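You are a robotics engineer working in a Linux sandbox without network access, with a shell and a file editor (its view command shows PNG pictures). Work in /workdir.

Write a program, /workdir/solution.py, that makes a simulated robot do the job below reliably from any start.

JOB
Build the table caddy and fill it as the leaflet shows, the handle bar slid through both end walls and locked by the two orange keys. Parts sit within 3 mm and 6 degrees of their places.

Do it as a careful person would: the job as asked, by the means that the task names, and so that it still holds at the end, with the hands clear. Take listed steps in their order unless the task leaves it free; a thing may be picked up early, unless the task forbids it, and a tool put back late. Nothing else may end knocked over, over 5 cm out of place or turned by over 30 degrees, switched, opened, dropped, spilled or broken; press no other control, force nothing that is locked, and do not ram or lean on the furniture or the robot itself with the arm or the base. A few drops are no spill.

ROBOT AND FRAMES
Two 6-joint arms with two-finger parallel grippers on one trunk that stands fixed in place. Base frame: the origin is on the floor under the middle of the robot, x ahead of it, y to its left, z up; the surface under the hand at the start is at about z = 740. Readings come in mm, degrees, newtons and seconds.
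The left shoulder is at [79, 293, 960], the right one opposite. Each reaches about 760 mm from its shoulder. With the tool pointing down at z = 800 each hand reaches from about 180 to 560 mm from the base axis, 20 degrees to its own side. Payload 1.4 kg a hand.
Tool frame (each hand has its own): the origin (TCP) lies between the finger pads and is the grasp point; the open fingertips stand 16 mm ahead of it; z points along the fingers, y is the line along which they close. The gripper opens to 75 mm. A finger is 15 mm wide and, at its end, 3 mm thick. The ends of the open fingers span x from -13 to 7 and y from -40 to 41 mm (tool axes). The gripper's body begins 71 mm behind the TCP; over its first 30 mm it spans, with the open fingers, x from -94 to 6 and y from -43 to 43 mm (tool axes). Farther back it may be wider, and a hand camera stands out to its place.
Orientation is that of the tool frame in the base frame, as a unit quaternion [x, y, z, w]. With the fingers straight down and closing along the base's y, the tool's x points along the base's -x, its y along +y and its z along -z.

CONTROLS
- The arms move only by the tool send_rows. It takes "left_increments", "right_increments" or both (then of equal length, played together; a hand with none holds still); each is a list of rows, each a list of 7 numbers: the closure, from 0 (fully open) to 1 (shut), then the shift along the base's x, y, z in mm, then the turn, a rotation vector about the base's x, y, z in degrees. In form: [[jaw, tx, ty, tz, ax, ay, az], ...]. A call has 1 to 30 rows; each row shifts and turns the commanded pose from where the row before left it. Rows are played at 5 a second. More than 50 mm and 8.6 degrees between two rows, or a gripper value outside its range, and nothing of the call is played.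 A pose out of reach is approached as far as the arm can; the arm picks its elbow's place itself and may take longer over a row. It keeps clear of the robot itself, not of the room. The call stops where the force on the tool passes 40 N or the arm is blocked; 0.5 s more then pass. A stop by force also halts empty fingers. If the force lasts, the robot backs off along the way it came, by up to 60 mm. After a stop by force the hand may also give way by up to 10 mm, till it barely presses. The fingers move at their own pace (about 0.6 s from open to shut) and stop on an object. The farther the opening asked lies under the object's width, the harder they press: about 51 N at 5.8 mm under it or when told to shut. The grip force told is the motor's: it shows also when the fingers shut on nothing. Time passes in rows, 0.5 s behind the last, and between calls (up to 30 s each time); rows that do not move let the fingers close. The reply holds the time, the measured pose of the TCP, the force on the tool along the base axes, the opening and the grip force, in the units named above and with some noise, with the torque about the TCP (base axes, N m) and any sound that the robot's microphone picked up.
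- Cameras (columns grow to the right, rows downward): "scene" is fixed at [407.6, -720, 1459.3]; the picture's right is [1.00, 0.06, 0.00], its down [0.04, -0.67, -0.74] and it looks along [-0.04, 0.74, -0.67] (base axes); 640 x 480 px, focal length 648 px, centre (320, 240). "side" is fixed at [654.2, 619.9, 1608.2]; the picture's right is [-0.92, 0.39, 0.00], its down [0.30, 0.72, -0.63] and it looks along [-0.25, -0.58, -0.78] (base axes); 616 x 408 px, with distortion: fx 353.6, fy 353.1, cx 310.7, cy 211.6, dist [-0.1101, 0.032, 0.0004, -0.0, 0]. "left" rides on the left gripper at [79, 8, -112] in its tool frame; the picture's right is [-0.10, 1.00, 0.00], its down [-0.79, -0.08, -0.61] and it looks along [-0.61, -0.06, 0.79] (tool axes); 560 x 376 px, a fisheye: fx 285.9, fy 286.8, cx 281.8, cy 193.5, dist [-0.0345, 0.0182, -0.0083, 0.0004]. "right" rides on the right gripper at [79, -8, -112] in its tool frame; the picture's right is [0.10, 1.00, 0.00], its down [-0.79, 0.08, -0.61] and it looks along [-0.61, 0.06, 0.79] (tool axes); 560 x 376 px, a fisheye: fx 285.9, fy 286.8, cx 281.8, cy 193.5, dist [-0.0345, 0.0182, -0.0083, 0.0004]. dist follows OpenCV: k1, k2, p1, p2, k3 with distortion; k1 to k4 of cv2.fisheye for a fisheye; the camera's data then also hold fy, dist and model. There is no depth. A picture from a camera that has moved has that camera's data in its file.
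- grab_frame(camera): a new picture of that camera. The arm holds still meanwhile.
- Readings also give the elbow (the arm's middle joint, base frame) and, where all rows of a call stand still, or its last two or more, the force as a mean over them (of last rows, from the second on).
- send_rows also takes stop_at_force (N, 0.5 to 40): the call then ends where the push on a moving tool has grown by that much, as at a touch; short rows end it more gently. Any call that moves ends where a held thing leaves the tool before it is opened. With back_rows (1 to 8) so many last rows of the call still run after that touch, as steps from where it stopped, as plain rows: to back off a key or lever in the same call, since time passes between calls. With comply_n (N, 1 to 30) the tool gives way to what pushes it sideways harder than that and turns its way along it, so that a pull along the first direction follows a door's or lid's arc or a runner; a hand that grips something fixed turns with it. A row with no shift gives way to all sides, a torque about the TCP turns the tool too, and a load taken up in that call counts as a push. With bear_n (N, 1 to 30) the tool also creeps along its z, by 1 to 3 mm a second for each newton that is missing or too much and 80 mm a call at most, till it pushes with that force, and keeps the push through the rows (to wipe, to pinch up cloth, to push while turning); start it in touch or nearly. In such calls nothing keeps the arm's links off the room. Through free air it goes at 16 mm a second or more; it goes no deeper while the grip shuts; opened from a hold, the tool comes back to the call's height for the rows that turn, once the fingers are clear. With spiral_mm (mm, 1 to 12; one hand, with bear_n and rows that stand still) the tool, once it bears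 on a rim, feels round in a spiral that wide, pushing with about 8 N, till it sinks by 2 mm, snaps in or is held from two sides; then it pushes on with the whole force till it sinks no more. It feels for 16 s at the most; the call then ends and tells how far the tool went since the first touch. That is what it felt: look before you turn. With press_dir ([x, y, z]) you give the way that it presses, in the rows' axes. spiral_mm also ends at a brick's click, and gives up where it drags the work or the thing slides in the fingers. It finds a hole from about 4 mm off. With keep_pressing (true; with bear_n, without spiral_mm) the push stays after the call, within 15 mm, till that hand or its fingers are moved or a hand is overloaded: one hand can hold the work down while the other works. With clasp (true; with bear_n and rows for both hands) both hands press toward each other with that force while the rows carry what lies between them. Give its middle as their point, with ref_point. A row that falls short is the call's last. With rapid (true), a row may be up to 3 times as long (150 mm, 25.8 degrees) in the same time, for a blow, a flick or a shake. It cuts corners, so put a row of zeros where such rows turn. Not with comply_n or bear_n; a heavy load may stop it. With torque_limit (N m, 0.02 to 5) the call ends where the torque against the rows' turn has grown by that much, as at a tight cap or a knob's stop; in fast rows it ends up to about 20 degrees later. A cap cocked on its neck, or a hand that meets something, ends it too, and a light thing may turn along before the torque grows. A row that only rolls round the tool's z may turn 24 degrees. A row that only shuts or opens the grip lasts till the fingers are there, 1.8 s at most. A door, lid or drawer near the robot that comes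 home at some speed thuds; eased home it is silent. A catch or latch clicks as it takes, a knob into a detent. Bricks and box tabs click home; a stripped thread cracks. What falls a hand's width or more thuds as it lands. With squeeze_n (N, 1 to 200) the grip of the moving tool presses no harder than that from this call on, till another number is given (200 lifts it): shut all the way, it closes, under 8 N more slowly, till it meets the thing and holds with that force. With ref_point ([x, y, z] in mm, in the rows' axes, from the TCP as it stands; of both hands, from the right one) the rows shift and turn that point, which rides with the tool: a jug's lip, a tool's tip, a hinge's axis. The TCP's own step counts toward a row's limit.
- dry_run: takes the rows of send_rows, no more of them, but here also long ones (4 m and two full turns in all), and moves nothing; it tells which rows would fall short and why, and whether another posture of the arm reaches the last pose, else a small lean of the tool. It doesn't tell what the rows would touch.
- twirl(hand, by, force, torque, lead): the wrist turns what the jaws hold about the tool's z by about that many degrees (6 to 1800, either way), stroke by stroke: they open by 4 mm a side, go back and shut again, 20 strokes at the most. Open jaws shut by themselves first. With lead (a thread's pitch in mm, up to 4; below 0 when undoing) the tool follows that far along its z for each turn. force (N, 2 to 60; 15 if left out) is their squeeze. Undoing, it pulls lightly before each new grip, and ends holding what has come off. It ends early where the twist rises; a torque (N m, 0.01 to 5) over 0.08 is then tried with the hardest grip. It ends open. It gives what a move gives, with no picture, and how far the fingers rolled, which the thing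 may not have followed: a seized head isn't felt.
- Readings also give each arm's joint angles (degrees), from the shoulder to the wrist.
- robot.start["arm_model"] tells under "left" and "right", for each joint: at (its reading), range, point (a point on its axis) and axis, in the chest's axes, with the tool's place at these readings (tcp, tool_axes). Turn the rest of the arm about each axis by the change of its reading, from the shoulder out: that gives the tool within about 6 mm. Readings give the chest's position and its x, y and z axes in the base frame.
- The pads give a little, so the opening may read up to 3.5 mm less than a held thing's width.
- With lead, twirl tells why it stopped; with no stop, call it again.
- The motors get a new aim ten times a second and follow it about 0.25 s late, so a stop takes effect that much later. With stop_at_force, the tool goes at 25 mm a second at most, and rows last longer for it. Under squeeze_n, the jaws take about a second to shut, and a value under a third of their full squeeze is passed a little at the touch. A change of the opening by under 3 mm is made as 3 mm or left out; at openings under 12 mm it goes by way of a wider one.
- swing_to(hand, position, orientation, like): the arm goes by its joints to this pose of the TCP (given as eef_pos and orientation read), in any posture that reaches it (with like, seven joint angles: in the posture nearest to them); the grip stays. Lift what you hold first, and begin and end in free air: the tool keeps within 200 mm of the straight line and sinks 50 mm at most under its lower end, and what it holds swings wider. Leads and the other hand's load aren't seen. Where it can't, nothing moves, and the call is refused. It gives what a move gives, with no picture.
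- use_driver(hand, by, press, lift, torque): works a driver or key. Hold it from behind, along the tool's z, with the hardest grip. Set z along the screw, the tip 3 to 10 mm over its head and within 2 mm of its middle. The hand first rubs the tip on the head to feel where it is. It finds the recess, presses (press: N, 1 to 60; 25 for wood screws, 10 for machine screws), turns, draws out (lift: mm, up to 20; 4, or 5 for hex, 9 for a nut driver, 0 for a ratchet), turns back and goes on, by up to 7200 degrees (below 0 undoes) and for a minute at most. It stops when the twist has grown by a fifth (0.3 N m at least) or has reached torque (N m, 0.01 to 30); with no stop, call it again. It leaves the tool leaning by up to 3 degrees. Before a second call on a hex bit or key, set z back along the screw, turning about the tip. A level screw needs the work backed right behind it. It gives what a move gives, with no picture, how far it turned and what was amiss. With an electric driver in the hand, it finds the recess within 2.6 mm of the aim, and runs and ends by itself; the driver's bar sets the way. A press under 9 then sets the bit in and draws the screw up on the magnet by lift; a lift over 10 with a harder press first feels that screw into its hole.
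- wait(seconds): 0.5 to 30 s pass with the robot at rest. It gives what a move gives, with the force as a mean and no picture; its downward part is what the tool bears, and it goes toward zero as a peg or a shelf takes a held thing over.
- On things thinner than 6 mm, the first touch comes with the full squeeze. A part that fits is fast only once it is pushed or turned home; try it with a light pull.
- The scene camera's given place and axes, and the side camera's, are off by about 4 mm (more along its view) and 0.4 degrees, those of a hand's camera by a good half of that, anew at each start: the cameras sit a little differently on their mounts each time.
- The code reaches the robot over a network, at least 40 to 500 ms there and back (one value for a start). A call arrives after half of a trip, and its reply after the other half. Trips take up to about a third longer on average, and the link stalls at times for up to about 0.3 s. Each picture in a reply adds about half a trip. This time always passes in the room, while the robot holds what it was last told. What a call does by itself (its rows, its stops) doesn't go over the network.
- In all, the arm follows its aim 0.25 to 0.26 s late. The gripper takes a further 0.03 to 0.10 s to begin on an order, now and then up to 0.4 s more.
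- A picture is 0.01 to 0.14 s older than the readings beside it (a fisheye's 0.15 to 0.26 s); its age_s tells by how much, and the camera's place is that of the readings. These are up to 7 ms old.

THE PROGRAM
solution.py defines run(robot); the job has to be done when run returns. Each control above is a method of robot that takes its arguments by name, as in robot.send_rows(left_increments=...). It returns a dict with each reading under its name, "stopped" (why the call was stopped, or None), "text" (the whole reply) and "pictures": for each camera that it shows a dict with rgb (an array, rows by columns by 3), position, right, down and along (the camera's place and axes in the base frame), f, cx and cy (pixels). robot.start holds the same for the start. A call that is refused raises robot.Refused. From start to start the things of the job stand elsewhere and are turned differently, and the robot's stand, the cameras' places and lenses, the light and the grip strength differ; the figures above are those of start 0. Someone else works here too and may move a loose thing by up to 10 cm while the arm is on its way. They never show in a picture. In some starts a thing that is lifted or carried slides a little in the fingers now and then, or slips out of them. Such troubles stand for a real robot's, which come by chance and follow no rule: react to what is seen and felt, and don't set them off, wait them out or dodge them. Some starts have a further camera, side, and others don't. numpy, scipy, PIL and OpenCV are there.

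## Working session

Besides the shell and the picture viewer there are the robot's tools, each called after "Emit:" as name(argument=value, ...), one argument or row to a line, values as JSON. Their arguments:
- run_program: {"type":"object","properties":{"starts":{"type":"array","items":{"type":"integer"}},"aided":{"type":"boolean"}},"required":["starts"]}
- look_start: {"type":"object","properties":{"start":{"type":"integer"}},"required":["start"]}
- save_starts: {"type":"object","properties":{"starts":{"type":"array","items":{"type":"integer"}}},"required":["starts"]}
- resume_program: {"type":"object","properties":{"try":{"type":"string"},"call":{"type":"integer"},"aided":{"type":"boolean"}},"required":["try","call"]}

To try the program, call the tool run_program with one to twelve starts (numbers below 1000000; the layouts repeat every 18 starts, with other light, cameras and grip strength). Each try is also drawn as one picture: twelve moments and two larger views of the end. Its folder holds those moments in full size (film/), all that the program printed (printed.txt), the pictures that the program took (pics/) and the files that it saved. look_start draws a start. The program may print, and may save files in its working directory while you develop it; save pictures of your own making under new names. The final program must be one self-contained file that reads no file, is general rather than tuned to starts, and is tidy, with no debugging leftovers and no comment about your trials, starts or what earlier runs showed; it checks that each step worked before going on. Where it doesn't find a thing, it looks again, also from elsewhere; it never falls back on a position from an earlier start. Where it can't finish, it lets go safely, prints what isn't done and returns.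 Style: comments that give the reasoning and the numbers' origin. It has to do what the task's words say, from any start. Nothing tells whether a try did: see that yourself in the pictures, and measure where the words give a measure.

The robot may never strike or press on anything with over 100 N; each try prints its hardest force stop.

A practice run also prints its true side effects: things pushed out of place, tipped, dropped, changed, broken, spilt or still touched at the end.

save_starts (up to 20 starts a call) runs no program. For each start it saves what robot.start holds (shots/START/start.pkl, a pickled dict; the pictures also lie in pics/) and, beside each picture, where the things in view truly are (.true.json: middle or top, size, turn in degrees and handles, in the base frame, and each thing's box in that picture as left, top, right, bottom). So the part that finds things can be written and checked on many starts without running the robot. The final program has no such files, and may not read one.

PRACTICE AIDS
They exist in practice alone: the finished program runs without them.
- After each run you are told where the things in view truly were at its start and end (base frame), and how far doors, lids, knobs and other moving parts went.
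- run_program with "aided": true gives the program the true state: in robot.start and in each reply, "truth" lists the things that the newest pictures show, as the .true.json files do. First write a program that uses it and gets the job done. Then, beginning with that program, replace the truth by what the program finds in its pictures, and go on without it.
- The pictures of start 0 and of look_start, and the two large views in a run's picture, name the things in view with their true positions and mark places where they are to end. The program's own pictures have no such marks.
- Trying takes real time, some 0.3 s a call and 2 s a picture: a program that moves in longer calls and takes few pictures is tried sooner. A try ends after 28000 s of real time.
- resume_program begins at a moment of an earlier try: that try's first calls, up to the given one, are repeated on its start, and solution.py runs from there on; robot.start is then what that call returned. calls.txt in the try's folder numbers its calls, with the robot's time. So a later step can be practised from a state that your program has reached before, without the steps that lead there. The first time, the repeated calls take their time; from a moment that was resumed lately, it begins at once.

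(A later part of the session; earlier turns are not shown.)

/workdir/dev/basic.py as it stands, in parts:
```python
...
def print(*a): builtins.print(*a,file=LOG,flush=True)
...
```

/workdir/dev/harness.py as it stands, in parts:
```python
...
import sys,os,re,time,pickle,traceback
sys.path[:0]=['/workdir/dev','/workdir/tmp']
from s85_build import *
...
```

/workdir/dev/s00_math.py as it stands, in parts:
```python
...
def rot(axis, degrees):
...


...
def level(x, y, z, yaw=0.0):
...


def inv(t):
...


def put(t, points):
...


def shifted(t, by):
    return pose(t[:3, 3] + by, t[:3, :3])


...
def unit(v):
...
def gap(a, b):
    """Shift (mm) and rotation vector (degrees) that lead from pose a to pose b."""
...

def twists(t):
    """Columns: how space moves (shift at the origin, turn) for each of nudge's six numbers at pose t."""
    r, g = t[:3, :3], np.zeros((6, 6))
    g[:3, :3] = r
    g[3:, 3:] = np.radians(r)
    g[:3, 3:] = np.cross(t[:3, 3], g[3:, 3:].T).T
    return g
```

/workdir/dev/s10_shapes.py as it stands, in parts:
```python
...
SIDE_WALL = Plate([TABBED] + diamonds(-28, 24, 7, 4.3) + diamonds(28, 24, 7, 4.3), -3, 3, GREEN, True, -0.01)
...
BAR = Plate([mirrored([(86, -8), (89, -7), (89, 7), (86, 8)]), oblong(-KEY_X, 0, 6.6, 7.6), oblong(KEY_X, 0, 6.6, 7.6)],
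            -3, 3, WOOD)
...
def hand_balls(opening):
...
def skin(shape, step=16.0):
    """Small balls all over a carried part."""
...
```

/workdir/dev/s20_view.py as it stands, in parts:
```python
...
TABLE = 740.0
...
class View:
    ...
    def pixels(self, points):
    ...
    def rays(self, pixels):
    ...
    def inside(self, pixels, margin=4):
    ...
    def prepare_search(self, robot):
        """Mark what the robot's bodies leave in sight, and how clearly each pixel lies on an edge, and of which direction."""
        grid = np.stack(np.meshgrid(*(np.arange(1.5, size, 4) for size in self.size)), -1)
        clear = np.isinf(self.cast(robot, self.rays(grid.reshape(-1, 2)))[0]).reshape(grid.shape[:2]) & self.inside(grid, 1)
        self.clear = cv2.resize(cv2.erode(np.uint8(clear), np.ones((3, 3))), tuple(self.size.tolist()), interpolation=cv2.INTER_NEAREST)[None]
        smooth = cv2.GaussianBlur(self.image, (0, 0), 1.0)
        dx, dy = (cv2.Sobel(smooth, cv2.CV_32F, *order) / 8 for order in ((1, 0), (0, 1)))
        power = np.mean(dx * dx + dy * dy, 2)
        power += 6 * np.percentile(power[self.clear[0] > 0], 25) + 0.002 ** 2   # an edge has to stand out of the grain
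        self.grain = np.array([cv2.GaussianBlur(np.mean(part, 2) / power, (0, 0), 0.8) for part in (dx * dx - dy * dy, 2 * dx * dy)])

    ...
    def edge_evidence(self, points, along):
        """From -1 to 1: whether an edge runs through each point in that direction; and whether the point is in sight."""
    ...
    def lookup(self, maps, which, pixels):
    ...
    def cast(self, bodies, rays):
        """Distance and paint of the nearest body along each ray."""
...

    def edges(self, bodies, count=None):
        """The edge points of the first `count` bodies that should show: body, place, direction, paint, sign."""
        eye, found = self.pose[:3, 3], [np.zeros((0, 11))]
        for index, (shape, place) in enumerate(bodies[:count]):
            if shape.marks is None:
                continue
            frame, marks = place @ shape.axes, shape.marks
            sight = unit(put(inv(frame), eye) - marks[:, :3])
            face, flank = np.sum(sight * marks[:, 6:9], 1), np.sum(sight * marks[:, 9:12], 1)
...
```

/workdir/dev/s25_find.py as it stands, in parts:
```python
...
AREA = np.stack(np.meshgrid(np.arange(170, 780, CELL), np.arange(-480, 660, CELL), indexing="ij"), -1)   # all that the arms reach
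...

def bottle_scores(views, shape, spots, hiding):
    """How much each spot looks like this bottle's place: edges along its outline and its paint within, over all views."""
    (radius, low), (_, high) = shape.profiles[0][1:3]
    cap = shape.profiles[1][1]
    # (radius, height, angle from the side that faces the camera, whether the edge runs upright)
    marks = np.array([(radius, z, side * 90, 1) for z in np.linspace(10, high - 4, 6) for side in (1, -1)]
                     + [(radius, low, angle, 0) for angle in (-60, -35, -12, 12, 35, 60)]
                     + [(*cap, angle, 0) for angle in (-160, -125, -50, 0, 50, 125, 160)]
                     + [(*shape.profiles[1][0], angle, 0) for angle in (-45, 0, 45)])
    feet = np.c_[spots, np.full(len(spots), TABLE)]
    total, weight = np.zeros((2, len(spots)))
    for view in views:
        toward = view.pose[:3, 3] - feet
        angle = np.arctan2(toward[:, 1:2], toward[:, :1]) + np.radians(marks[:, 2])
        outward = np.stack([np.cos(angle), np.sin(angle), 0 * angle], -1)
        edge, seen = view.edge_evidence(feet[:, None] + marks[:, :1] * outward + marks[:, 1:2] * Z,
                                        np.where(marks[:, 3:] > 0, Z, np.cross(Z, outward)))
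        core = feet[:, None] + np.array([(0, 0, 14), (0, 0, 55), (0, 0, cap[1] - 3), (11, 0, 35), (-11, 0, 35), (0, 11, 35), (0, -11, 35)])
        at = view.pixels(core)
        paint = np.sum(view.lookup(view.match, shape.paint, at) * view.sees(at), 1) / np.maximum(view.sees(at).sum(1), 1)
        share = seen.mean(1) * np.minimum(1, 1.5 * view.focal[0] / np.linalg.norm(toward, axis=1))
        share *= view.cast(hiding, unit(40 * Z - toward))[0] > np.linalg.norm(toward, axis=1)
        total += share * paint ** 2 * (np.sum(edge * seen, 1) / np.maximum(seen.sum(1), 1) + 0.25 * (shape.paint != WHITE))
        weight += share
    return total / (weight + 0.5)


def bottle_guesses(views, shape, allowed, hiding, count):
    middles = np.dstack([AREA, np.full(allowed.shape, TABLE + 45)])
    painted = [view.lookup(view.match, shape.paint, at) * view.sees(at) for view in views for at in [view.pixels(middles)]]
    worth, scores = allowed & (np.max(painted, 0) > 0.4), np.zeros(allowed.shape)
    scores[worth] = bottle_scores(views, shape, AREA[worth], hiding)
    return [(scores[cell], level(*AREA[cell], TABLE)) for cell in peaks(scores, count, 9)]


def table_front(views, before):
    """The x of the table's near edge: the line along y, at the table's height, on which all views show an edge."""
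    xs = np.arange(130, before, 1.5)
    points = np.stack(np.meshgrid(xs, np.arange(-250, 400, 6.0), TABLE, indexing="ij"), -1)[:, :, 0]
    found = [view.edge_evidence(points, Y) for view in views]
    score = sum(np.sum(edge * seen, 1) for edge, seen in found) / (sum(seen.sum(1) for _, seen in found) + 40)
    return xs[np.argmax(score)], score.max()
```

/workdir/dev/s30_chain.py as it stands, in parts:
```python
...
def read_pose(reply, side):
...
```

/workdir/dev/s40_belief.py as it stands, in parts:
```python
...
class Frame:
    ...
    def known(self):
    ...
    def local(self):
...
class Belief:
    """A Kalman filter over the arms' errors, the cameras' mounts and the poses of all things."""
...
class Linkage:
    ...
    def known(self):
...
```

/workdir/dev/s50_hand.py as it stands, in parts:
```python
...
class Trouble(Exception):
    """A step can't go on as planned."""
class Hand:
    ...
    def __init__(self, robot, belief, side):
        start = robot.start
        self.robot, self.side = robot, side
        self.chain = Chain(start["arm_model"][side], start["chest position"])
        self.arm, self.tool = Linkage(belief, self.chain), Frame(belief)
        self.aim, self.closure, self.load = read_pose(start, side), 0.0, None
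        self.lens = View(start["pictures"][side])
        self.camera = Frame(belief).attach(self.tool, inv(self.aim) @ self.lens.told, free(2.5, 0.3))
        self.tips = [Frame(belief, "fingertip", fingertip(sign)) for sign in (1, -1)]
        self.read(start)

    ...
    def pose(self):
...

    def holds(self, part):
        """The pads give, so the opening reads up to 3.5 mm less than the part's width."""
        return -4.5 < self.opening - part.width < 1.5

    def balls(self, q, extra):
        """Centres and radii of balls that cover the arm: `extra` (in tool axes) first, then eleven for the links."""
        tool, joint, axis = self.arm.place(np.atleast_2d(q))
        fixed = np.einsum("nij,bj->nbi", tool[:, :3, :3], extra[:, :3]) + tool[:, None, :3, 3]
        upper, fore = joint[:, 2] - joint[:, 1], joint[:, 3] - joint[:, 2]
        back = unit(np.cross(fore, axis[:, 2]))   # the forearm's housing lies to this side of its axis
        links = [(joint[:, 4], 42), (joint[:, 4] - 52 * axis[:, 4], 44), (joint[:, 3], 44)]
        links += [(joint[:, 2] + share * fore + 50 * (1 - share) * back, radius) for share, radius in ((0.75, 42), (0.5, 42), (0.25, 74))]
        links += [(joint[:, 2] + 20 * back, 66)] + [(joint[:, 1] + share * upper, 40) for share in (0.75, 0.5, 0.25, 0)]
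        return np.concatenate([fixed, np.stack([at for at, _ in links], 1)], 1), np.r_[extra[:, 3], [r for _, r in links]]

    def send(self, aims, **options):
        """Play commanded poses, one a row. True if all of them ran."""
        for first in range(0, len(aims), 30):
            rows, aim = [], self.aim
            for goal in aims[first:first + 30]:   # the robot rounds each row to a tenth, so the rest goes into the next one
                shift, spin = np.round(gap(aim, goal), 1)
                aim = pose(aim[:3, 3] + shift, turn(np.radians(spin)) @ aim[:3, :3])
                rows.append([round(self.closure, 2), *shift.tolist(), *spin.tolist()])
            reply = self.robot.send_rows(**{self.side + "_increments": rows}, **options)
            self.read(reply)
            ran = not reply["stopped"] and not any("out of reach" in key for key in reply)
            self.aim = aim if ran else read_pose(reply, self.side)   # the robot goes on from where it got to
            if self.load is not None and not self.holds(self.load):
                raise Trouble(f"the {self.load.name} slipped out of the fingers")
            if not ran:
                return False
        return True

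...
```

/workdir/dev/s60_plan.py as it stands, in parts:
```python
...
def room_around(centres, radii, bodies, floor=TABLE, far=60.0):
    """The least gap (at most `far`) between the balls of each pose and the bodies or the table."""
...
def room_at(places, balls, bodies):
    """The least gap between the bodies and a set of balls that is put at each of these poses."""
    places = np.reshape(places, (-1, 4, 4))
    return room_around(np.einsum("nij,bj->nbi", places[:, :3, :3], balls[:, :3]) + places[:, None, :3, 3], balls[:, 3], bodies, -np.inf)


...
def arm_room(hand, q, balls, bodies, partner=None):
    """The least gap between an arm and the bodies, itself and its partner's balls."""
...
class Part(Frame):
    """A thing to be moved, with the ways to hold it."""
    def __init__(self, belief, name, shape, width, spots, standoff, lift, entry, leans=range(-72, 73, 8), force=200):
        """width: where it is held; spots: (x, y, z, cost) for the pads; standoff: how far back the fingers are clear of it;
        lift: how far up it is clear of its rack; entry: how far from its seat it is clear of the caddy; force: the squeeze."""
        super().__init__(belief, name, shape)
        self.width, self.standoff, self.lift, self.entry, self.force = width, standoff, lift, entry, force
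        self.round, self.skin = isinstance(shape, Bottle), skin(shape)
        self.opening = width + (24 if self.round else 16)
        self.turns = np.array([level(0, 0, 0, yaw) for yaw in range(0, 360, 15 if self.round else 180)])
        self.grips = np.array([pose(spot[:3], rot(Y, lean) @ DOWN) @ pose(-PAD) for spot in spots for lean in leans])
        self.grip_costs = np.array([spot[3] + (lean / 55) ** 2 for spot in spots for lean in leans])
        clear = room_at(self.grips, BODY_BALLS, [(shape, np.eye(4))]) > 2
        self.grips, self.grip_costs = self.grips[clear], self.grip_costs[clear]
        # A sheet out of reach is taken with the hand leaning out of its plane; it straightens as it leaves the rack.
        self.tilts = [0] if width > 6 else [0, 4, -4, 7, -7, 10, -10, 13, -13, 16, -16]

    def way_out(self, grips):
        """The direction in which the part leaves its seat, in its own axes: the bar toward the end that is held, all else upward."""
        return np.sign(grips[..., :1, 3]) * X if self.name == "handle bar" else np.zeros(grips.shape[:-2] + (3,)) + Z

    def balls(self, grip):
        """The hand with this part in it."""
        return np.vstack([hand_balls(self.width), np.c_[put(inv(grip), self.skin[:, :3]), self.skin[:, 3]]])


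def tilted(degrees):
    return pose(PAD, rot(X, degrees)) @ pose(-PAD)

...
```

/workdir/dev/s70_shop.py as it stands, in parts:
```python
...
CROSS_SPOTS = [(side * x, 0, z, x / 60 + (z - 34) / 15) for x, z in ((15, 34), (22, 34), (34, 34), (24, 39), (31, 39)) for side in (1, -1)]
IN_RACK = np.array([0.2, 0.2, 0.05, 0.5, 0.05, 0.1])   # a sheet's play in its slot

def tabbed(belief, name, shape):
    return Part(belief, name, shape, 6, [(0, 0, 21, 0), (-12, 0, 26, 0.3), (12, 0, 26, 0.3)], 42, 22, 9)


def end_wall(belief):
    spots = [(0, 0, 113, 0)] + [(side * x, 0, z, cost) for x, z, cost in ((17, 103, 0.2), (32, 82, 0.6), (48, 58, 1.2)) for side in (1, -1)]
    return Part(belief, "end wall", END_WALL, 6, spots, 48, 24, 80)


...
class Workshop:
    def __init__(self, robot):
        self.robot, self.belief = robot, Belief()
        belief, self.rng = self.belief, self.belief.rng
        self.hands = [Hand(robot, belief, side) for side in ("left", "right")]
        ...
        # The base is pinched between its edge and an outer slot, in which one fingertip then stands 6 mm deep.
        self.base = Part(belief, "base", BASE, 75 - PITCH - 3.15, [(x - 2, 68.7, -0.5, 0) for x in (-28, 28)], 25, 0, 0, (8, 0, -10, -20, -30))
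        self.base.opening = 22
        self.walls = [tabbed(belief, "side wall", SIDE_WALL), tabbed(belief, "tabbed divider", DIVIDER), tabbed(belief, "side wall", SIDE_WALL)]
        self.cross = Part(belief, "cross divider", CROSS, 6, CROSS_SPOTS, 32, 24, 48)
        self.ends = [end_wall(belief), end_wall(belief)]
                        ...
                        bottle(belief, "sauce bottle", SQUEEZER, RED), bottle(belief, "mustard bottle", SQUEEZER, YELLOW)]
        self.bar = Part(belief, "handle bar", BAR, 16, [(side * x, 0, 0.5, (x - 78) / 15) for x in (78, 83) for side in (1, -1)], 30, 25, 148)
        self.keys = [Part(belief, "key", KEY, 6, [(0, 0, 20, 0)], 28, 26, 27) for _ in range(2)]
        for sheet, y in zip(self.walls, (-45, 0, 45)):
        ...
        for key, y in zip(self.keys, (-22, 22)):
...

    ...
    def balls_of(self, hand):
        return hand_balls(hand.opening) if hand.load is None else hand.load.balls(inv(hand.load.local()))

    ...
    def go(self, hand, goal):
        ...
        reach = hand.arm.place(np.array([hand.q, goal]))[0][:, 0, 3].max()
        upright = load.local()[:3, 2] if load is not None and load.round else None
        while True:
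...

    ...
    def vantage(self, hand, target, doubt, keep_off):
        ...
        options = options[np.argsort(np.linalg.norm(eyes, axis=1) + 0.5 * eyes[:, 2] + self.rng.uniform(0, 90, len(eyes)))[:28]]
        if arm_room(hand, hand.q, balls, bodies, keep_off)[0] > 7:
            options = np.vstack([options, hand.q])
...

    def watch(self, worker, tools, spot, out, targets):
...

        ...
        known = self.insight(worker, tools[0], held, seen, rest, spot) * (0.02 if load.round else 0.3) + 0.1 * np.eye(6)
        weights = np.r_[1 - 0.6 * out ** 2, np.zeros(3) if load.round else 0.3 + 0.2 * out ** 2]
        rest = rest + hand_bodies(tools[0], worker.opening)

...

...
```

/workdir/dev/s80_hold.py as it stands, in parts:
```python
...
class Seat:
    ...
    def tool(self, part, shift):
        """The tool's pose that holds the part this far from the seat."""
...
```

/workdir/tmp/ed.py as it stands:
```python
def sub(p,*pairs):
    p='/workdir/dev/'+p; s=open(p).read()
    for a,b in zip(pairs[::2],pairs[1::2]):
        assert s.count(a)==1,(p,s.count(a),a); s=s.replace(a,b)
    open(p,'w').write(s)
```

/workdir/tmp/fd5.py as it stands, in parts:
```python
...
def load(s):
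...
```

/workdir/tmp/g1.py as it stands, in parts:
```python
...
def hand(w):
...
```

```bash
cd /workdir; export OMP_NUM_THREADS=1; cp -r dev tmp/dev_028; python - <<'E'
import sys; sys.path.insert(0,'tmp')
from ed import sub
sub('s00_math.py',
'''def shifted(t, by):''','''def put_all(places, points):
    """The same points put at each of many poses."""
    return np.einsum("nij,bj->nbi", places[:, :3, :3], points) + places[:, None, :3, 3]


def shifted(t, by):''',
'''def twists(t):''','''def nudges(sixes):
    places = np.tile(np.eye(4), (len(sixes), 1, 1))
    places[:, :3, :3], places[:, :3, 3] = Rotation.from_rotvec(sixes[:, 3:], degrees=True).as_matrix(), sixes[:, :3]
    return places


def twists(t):''')
sub('s25_find.py',
'''def bottle_scores(views, shape, spots, hiding):
    """How much each spot looks like this bottle's place: edges along its outline and its paint within, over all views."""''',
'''def bottle_scores(views, shape, places, hiding):
    """How much each pose looks like this bottle's: edges along its outline and its paint within, over all views."""''',
'''    feet = np.c_[spots, np.full(len(spots), TABLE)]
    total, weight = np.zeros((2, len(spots)))
    for view in views:
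        toward = view.pose[:3, 3] - feet
        angle = np.arctan2(toward[:, 1:2], toward[:, :1]) + np.radians(marks[:, 2])
        outward = np.stack([np.cos(angle), np.sin(angle), 0 * angle], -1)
        edge, seen = view.edge_evidence(feet[:, None] + marks[:, :1] * outward + marks[:, 1:2] * Z,
                                        np.where(marks[:, 3:] > 0, Z, np.cross(Z, outward)))
        core = feet[:, None] + np.array([(0, 0, 14), (0, 0, 55), (0, 0, cap[1] - 3), (11, 0, 35), (-11, 0, 35), (0, 11, 35), (0, -11, 35)])
        at = view.pixels(core)
''','''    core = put_all(places, [(0, 0, 14), (0, 0, 55), (0, 0, cap[1] - 3), (11, 0, 35), (-11, 0, 35), (0, 11, 35), (0, -11, 35)])
    feet, axes, angles = places[:, None, :3, 3], places[:, None, :3, 2], np.radians(marks[:, 2:3])
    total, weight = np.zeros((2, len(places)))
    for view in views:
        toward = view.pose[:3, 3] - (feet + 40 * axes)[:, 0]
        sideways = unit(np.cross(axes, toward[:, None]))
        outward = np.cos(angles) * np.cross(sideways, axes) + np.sin(angles) * sideways
        edge, seen = view.edge_evidence(feet + marks[:, :1] * outward + marks[:, 1:2] * axes,
                                        np.where(marks[:, 3:] > 0, axes, np.cross(axes, outward)))
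        at = view.pixels(core)
''',
"unit(40 * Z - toward))[0]","unit(-toward))[0]",
"scores[worth] = bottle_scores(views, shape, AREA[worth], hiding)",
"""feet = np.c_[AREA[worth], np.full(worth.sum(), TABLE), np.zeros((worth.sum(), 3))]
    scores[worth] = bottle_scores(views, shape, nudges(feet), hiding)""",
'''def table_front(views, before):''','''def plate_scorer(views, shape, known):
    """A score for poses of a sheet: how much of its face falls on its paint where the known bodies don't account for that."""
    rows, columns = np.nonzero(shape.mask)
    pick = np.random.default_rng(0).integers(len(rows), size=90)
    face, maps = put(shape.axes, shape.box[0] * (1, 1, 0) + np.c_[columns, rows, 0 * rows][pick] / 8), []
    for view in views:
        far, paint = view.render(known)
        fresh = cv2.erode(np.uint8(paint != shape.paint), np.ones((5, 5))) * view.clear[0]
        maps.append(np.array([fresh * (view.match[shape.paint] - 0.4), far]))

    def score(places):
        points, total = put_all(places, face), 0
        for view, gain_and_depth in zip(views, maps):
            sight = points - view.pose[:3, 3]
            gain, depth = (view.lookup(gain_and_depth, which, at) for at in [view.pixels(points)] for which in (0, 1))
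            facing = np.abs(np.sum(unit(sight[:, 0]) * (places[:, :3, :3] @ shape.axes[:3, 2]), 1))
            total = total + (facing + 0.1) * np.mean(gain * (depth > np.linalg.norm(sight, axis=2) - 8), 1)
        return total

    return score


def fallen_guesses(shape, score, near, rng):
    """Poses in which a thing may have come to rest near a point, best first: a random search, narrowed round its best finds."""
    count, middle = 60000, put(shape.axes, shape.box.mean(0))
    box = put(shape.axes, np.stack(np.meshgrid(*shape.box.T), -1).reshape(-1, 3)) - middle

    def lowest(places):
        return (places[:, 2, :3] @ box.T).min(1) + places[:, 2, 3] - TABLE

    def spun(axis, degrees):
        return nudges(np.outer(degrees, np.r_[0, 0, 0, axis]))

    # Most lie flat on the table; others lean, stand, or lie on the base, a rack or something higher.
    lying = pose(r=rot(Y, 90)) if isinstance(shape, Bottle) else inv(shape.axes)
    tilts = rng.choice([0, 0, 0, 10, 10, 45], count) * rng.normal(0, 1, count)
    places = spun(X, tilts) @ spun(Z, rng.uniform(0, 360, count)) @ lying
    places[::10] = np.eye(4)
    places = spun(Z, rng.uniform(0, 360, count)) @ places
    places[:, :2, 3] = near[:2] + rng.choice([40, 70, 110], (count, 1)) * rng.normal(0, 1, (count, 2))
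    places[:, 2, 3] += rng.choice([0, 0, 0, 0, 0, 12, 18, 18, 40, 60, 90], count) - lowest(places)
    scores, seeds = np.concatenate([score(some @ pose(-middle)) for some in np.array_split(places, 30)]), []
    for place in places[np.argsort(-scores)[:600]]:
        if len(seeds) < 12 and all(np.linalg.norm(np.concatenate(gap(place, seed))) > 30 for seed in seeds):
            seeds.append(place)
    # most shapes look much the same end for end
    seeds = np.array(seeds + [seed @ inv(lying) @ level(0, 0, 0, 180) @ lying for seed in seeds[:4]])
    for size in np.geomspace(10, 0.7, 30):
        steps = rng.normal(0, size, (len(seeds), 100, 6)) * (rng.random((len(seeds), 100, 6)) < 0.5)
        steps[:, 0] = 0
        places = np.repeat(seeds, 100, 0) @ nudges(steps.reshape(-1, 6))
        places[:, 2, 3] -= np.minimum(lowest(places) + 3, 0)
        scores = score(places @ pose(-middle)).reshape(len(seeds), -1)
        seeds = places[100 * np.arange(len(seeds)) + scores.argmax(1)]
    return [(scores[i].max(), seeds[i] @ pose(-middle)) for i in np.argsort(-scores.max(1))]


def table_front(views, before):''')
sub('s20_view.py',
'''        grid = np.stack(np.meshgrid(*(np.arange(1.5, size, 4) for size in self.size)), -1)
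        clear = np.isinf(self.cast(robot, self.rays(grid.reshape(-1, 2)))[0]).reshape(grid.shape[:2]) & self.inside(grid, 1)
        self.clear = cv2.resize(cv2.erode(np.uint8(clear), np.ones((3, 3))), tuple(self.size.tolist()), interpolation=cv2.INTER_NEAREST)[None]
''','''        clear = np.isinf(self.render(robot)[0]) & self.inside(np.stack(np.meshgrid(*map(np.arange, self.size)), -1), 0)
        self.clear = cv2.erode(np.uint8(clear), np.ones((9, 9)))[None]
''',
'''    def edges(self, bodies, count=None):''','''    def render(self, bodies):
        """The same for the whole picture, in blocks of 4 px."""
        grid = np.stack(np.meshgrid(*(np.arange(1.5, size + 1.5, 4) for size in self.size)), -1)
        return [np.kron(part.reshape(grid.shape[:2]), np.ones((4, 4)))[:self.size[1], :self.size[0]]
                for part in self.cast(bodies, self.rays(grid.reshape(-1, 2)))]

    def edges(self, bodies, count=None):''')
sub('s50_hand.py',
"self.aim, self.closure, self.load = read_pose(start, side), 0.0, None","self.aim, self.closure = read_pose(start, side), 0.0\n        self.load, self.span = None, None   # the part in hand, and its width between the pads",
'''    def holds(self, part):
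        """The pads give, so the opening reads up to 3.5 mm less than the part's width."""
        return -4.5 < self.opening - part.width < 1.5
''','''    def holds(self, width):
        """The pads give, so the opening reads up to 3.5 mm less than a held thing's width."""
        return -4.5 < self.opening - width < 1.5
''',
'''fixed = np.einsum("nij,bj->nbi", tool[:, :3, :3], extra[:, :3]) + tool[:, None, :3, 3]
        upper''','''fixed, upper''' ,
'''fixed, upper, fore = joint[:, 2] - joint[:, 1]''','''upper, fore = joint[:, 2] - joint[:, 1]''',
'''        return np.concatenate([fixed, np.stack([at for at, _ in links], 1)], 1), np.r_[extra[:, 3], [r for _, r in links]]''',
'''        centres, radii = zip(*links)
        return np.concatenate([put_all(tool, extra[:, :3]), np.stack(centres, 1)], 1), np.r_[extra[:, 3], radii]''',
'''            if self.load is not None and not self.holds(self.load):
                raise Trouble(f"the {self.load.name} slipped out of the fingers")
''','''            if self.load is not None and not self.holds(self.span):
                part, self.load = self.load, None
                part.lose()
                raise Trouble(f"the {part.name} slipped out of the fingers")
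''')
sub('s60_plan.py',
'''    places = np.reshape(places, (-1, 4, 4))
    return room_around(np.einsum("nij,bj->nbi", places[:, :3, :3], balls[:, :3]) + places[:, None, :3, 3], balls[:, 3], bodies, -np.inf)''',
'''    return room_around(put_all(np.reshape(places, (-1, 4, 4)), balls[:, :3]), balls[:, 3], bodies, -np.inf)''',
'''        self.tilts = [0] if width > 6 else [0, 4, -4, 7, -7, 10, -10, 13, -13, 16, -16]
''','''        self.tilts = [0] if width > 6 else [0, 4, -4, 7, -7, 10, -10, 13, -13, 16, -16]
        self.last_seen, self.web, self.pinches = None, 0, np.zeros((0, 4, 4))

    def with_web(self, x, z, width):
        """A sheet that lies flat is pinched across a narrow web at +-x, z, the fingertips 3.5 mm below its face."""
        self.web = width
        self.pinches = np.array([face @ pose((side * x, 5.25 * abs(np.sin(np.radians(lean))) - 0.5, z), rot(X, 90) @ rot(Z, roll) @ rot(Y, lean))
                                 @ pose((0, 0, -15.5)) for face in self.turns for side in (1, -1) for roll in (90, -90) for lean in (0, 15, -15, 30, -30)])
        return self

    def lose(self):
        self.last_seen, self.parent, self.anchor = self.pose(), None, None
''',
'''    def balls(self, grip):
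        """The hand with this part in it."""
        return np.vstack([hand_balls(self.width), np.c_[put(inv(grip), self.skin[:, :3]), self.skin[:, 3]]])''',
'''    def balls(self, grip, width):
        """The hand with this part in it."""
        return np.vstack([hand_balls(width), np.c_[put(inv(grip), self.skin[:, :3]), self.skin[:, 3]]])''')
sub('s70_shop.py',
'''(12, 0, 26, 0.3)], 42, 22, 9)''','''(12, 0, 26, 0.3)], 42, 22, 9).with_web(*WEB, 38)''',
'''spots, 48, 24, 80)''','''spots, 48, 24, 80).with_web(*WEB, 10)''',
'''CROSS_SPOTS, 32, 24, 48)''','''CROSS_SPOTS, 32, 24, 48).with_web(*WEB, 10)''',
'''[(0, 0, 20, 0)], 28, 26, 27) for''','''[(0, 0, 20, 0)], 28, 26, 27).with_web(7, 0, -8) for''',
'''IN_RACK = ''','''WEB = (10.8, 65.5)   # between a sheet's end and its outer notch: the width, and the x at which the open fingers straddle it
IN_RACK = ''',
'''[(x - 2, 68.7, -0.5, 0) for x in (-28, 28)]''','''[(x - 2, 68.7, 2, 0) for x in (-28, 28)]''',
'''        self.bar = Part(belief, "handle bar", BAR, 16, [(side * x, 0, 0.5, (x - 78) / 15) for x in (78, 83) for side in (1, -1)], 30, 25, 148)''',
'''        self.bar = Part(belief, "handle bar", BAR, 16, BAR_SPOTS, 30, 25, 148)''',
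'''WEB = ''','''# The higher spots on the bar are for when it lies on the table.
BAR_SPOTS = [(side * x, 0, z, (x - 78) / 15 + 1.5 * (z - 0.5)) for x, z in ((78, 0.5), (83, 0.5), (80, 3.5)) for side in (1, -1)]
WEB = ''',
"hand.load.balls(inv(hand.load.local()))","hand.load.balls(inv(hand.load.local()), hand.span)",
"upright = load.local()[:3, 2] if load is not None and load.round else None","upright = load.local()[:3, 2] if load is not None and load.round and load.pose()[2, 2] > 0.9 else None",
'''        weights = np.r_[''','''        known[:3, :3] += 4 * load.round * np.outer(tools[0][:3, 1], tools[0][:3, 1])   # the pads centre a cap
        weights = np.r_[''',
"if arm_room(hand, hand.q, balls, bodies, keep_off)[0] > 7:","if arm_room(hand, hand.q, balls, bodies, keep_off)[0] > 7 and np.linalg.norm(hand.pose()[:3, 3] - target) < 300:")
sub('s60_plan.py',"def with_web(self, x, z, width):","def with_web(self, width, x, z):")
E
python - <<'E'
import sys; sys.path[:0]=['/workdir/dev','/workdir/tmp']
from harness import *
p=tabbed(Belief(),'a',SIDE_WALL)
for g in p.pinches[[0,1,3,5,20]]: print(put(g,[(5.5,7.5,15.5),(-5,7.5,15.5),(0,-7.5,15.5)]).round(1).tolist(),g[:3,2].round(2))
E
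```

```text
[[58.0, -0.5, 43.5], [58.0, -0.5, 33.0], [73.0, -0.5, 38.0]] [ 0. -1.  0.]
[[58.0, 2.3, 43.3], [58.0, -0.4, 33.2], [73.0, 0.9, 38.0]] [ 0.   -0.97  0.26]
[[58.0, 4.9, 42.8], [58.0, -0.4, 33.7], [73.0, 2.1, 38.0]] [ 0.   -0.87  0.5 ]
[[73.0, -0.5, 32.5], [73.0, -0.5, 43.0], [58.0, -0.5, 38.0]] [ 0. -1.  0.]
[[-58.0, 0.5, 43.5], [-58.0, 0.5, 33.0], [-73.0, 0.5, 38.0]] [0. 1. 0.]
```

```bash
cd /workdir; ls; wc -l dev/*.py; cat solution.py
```

```text
dev
pics
runs
shots
solution.py
start0
tmp
    39 dev/basic.py
    31 dev/cam.py
    89 dev/harness.py
    41 dev/kin.py
   103 dev/s00_math.py
   256 dev/s10_shapes.py
   224 dev/s20_view.py
   155 dev/s25_find.py
    91 dev/s30_chain.py
   224 dev/s40_belief.py
   149 dev/s50_hand.py
   203 dev/s60_plan.py
   187 dev/s70_shop.py
   146 dev/s75_scout.py
   174 dev/s80_hold.py
   212 dev/s82_site.py
   220 dev/s85_build.py
    31 dev/tools.py
  2575 total
import sys; sys.path.insert(0,'/workdir/dev')
from harness import *
@main
def run(robot):
    Builder(robot).build()
```

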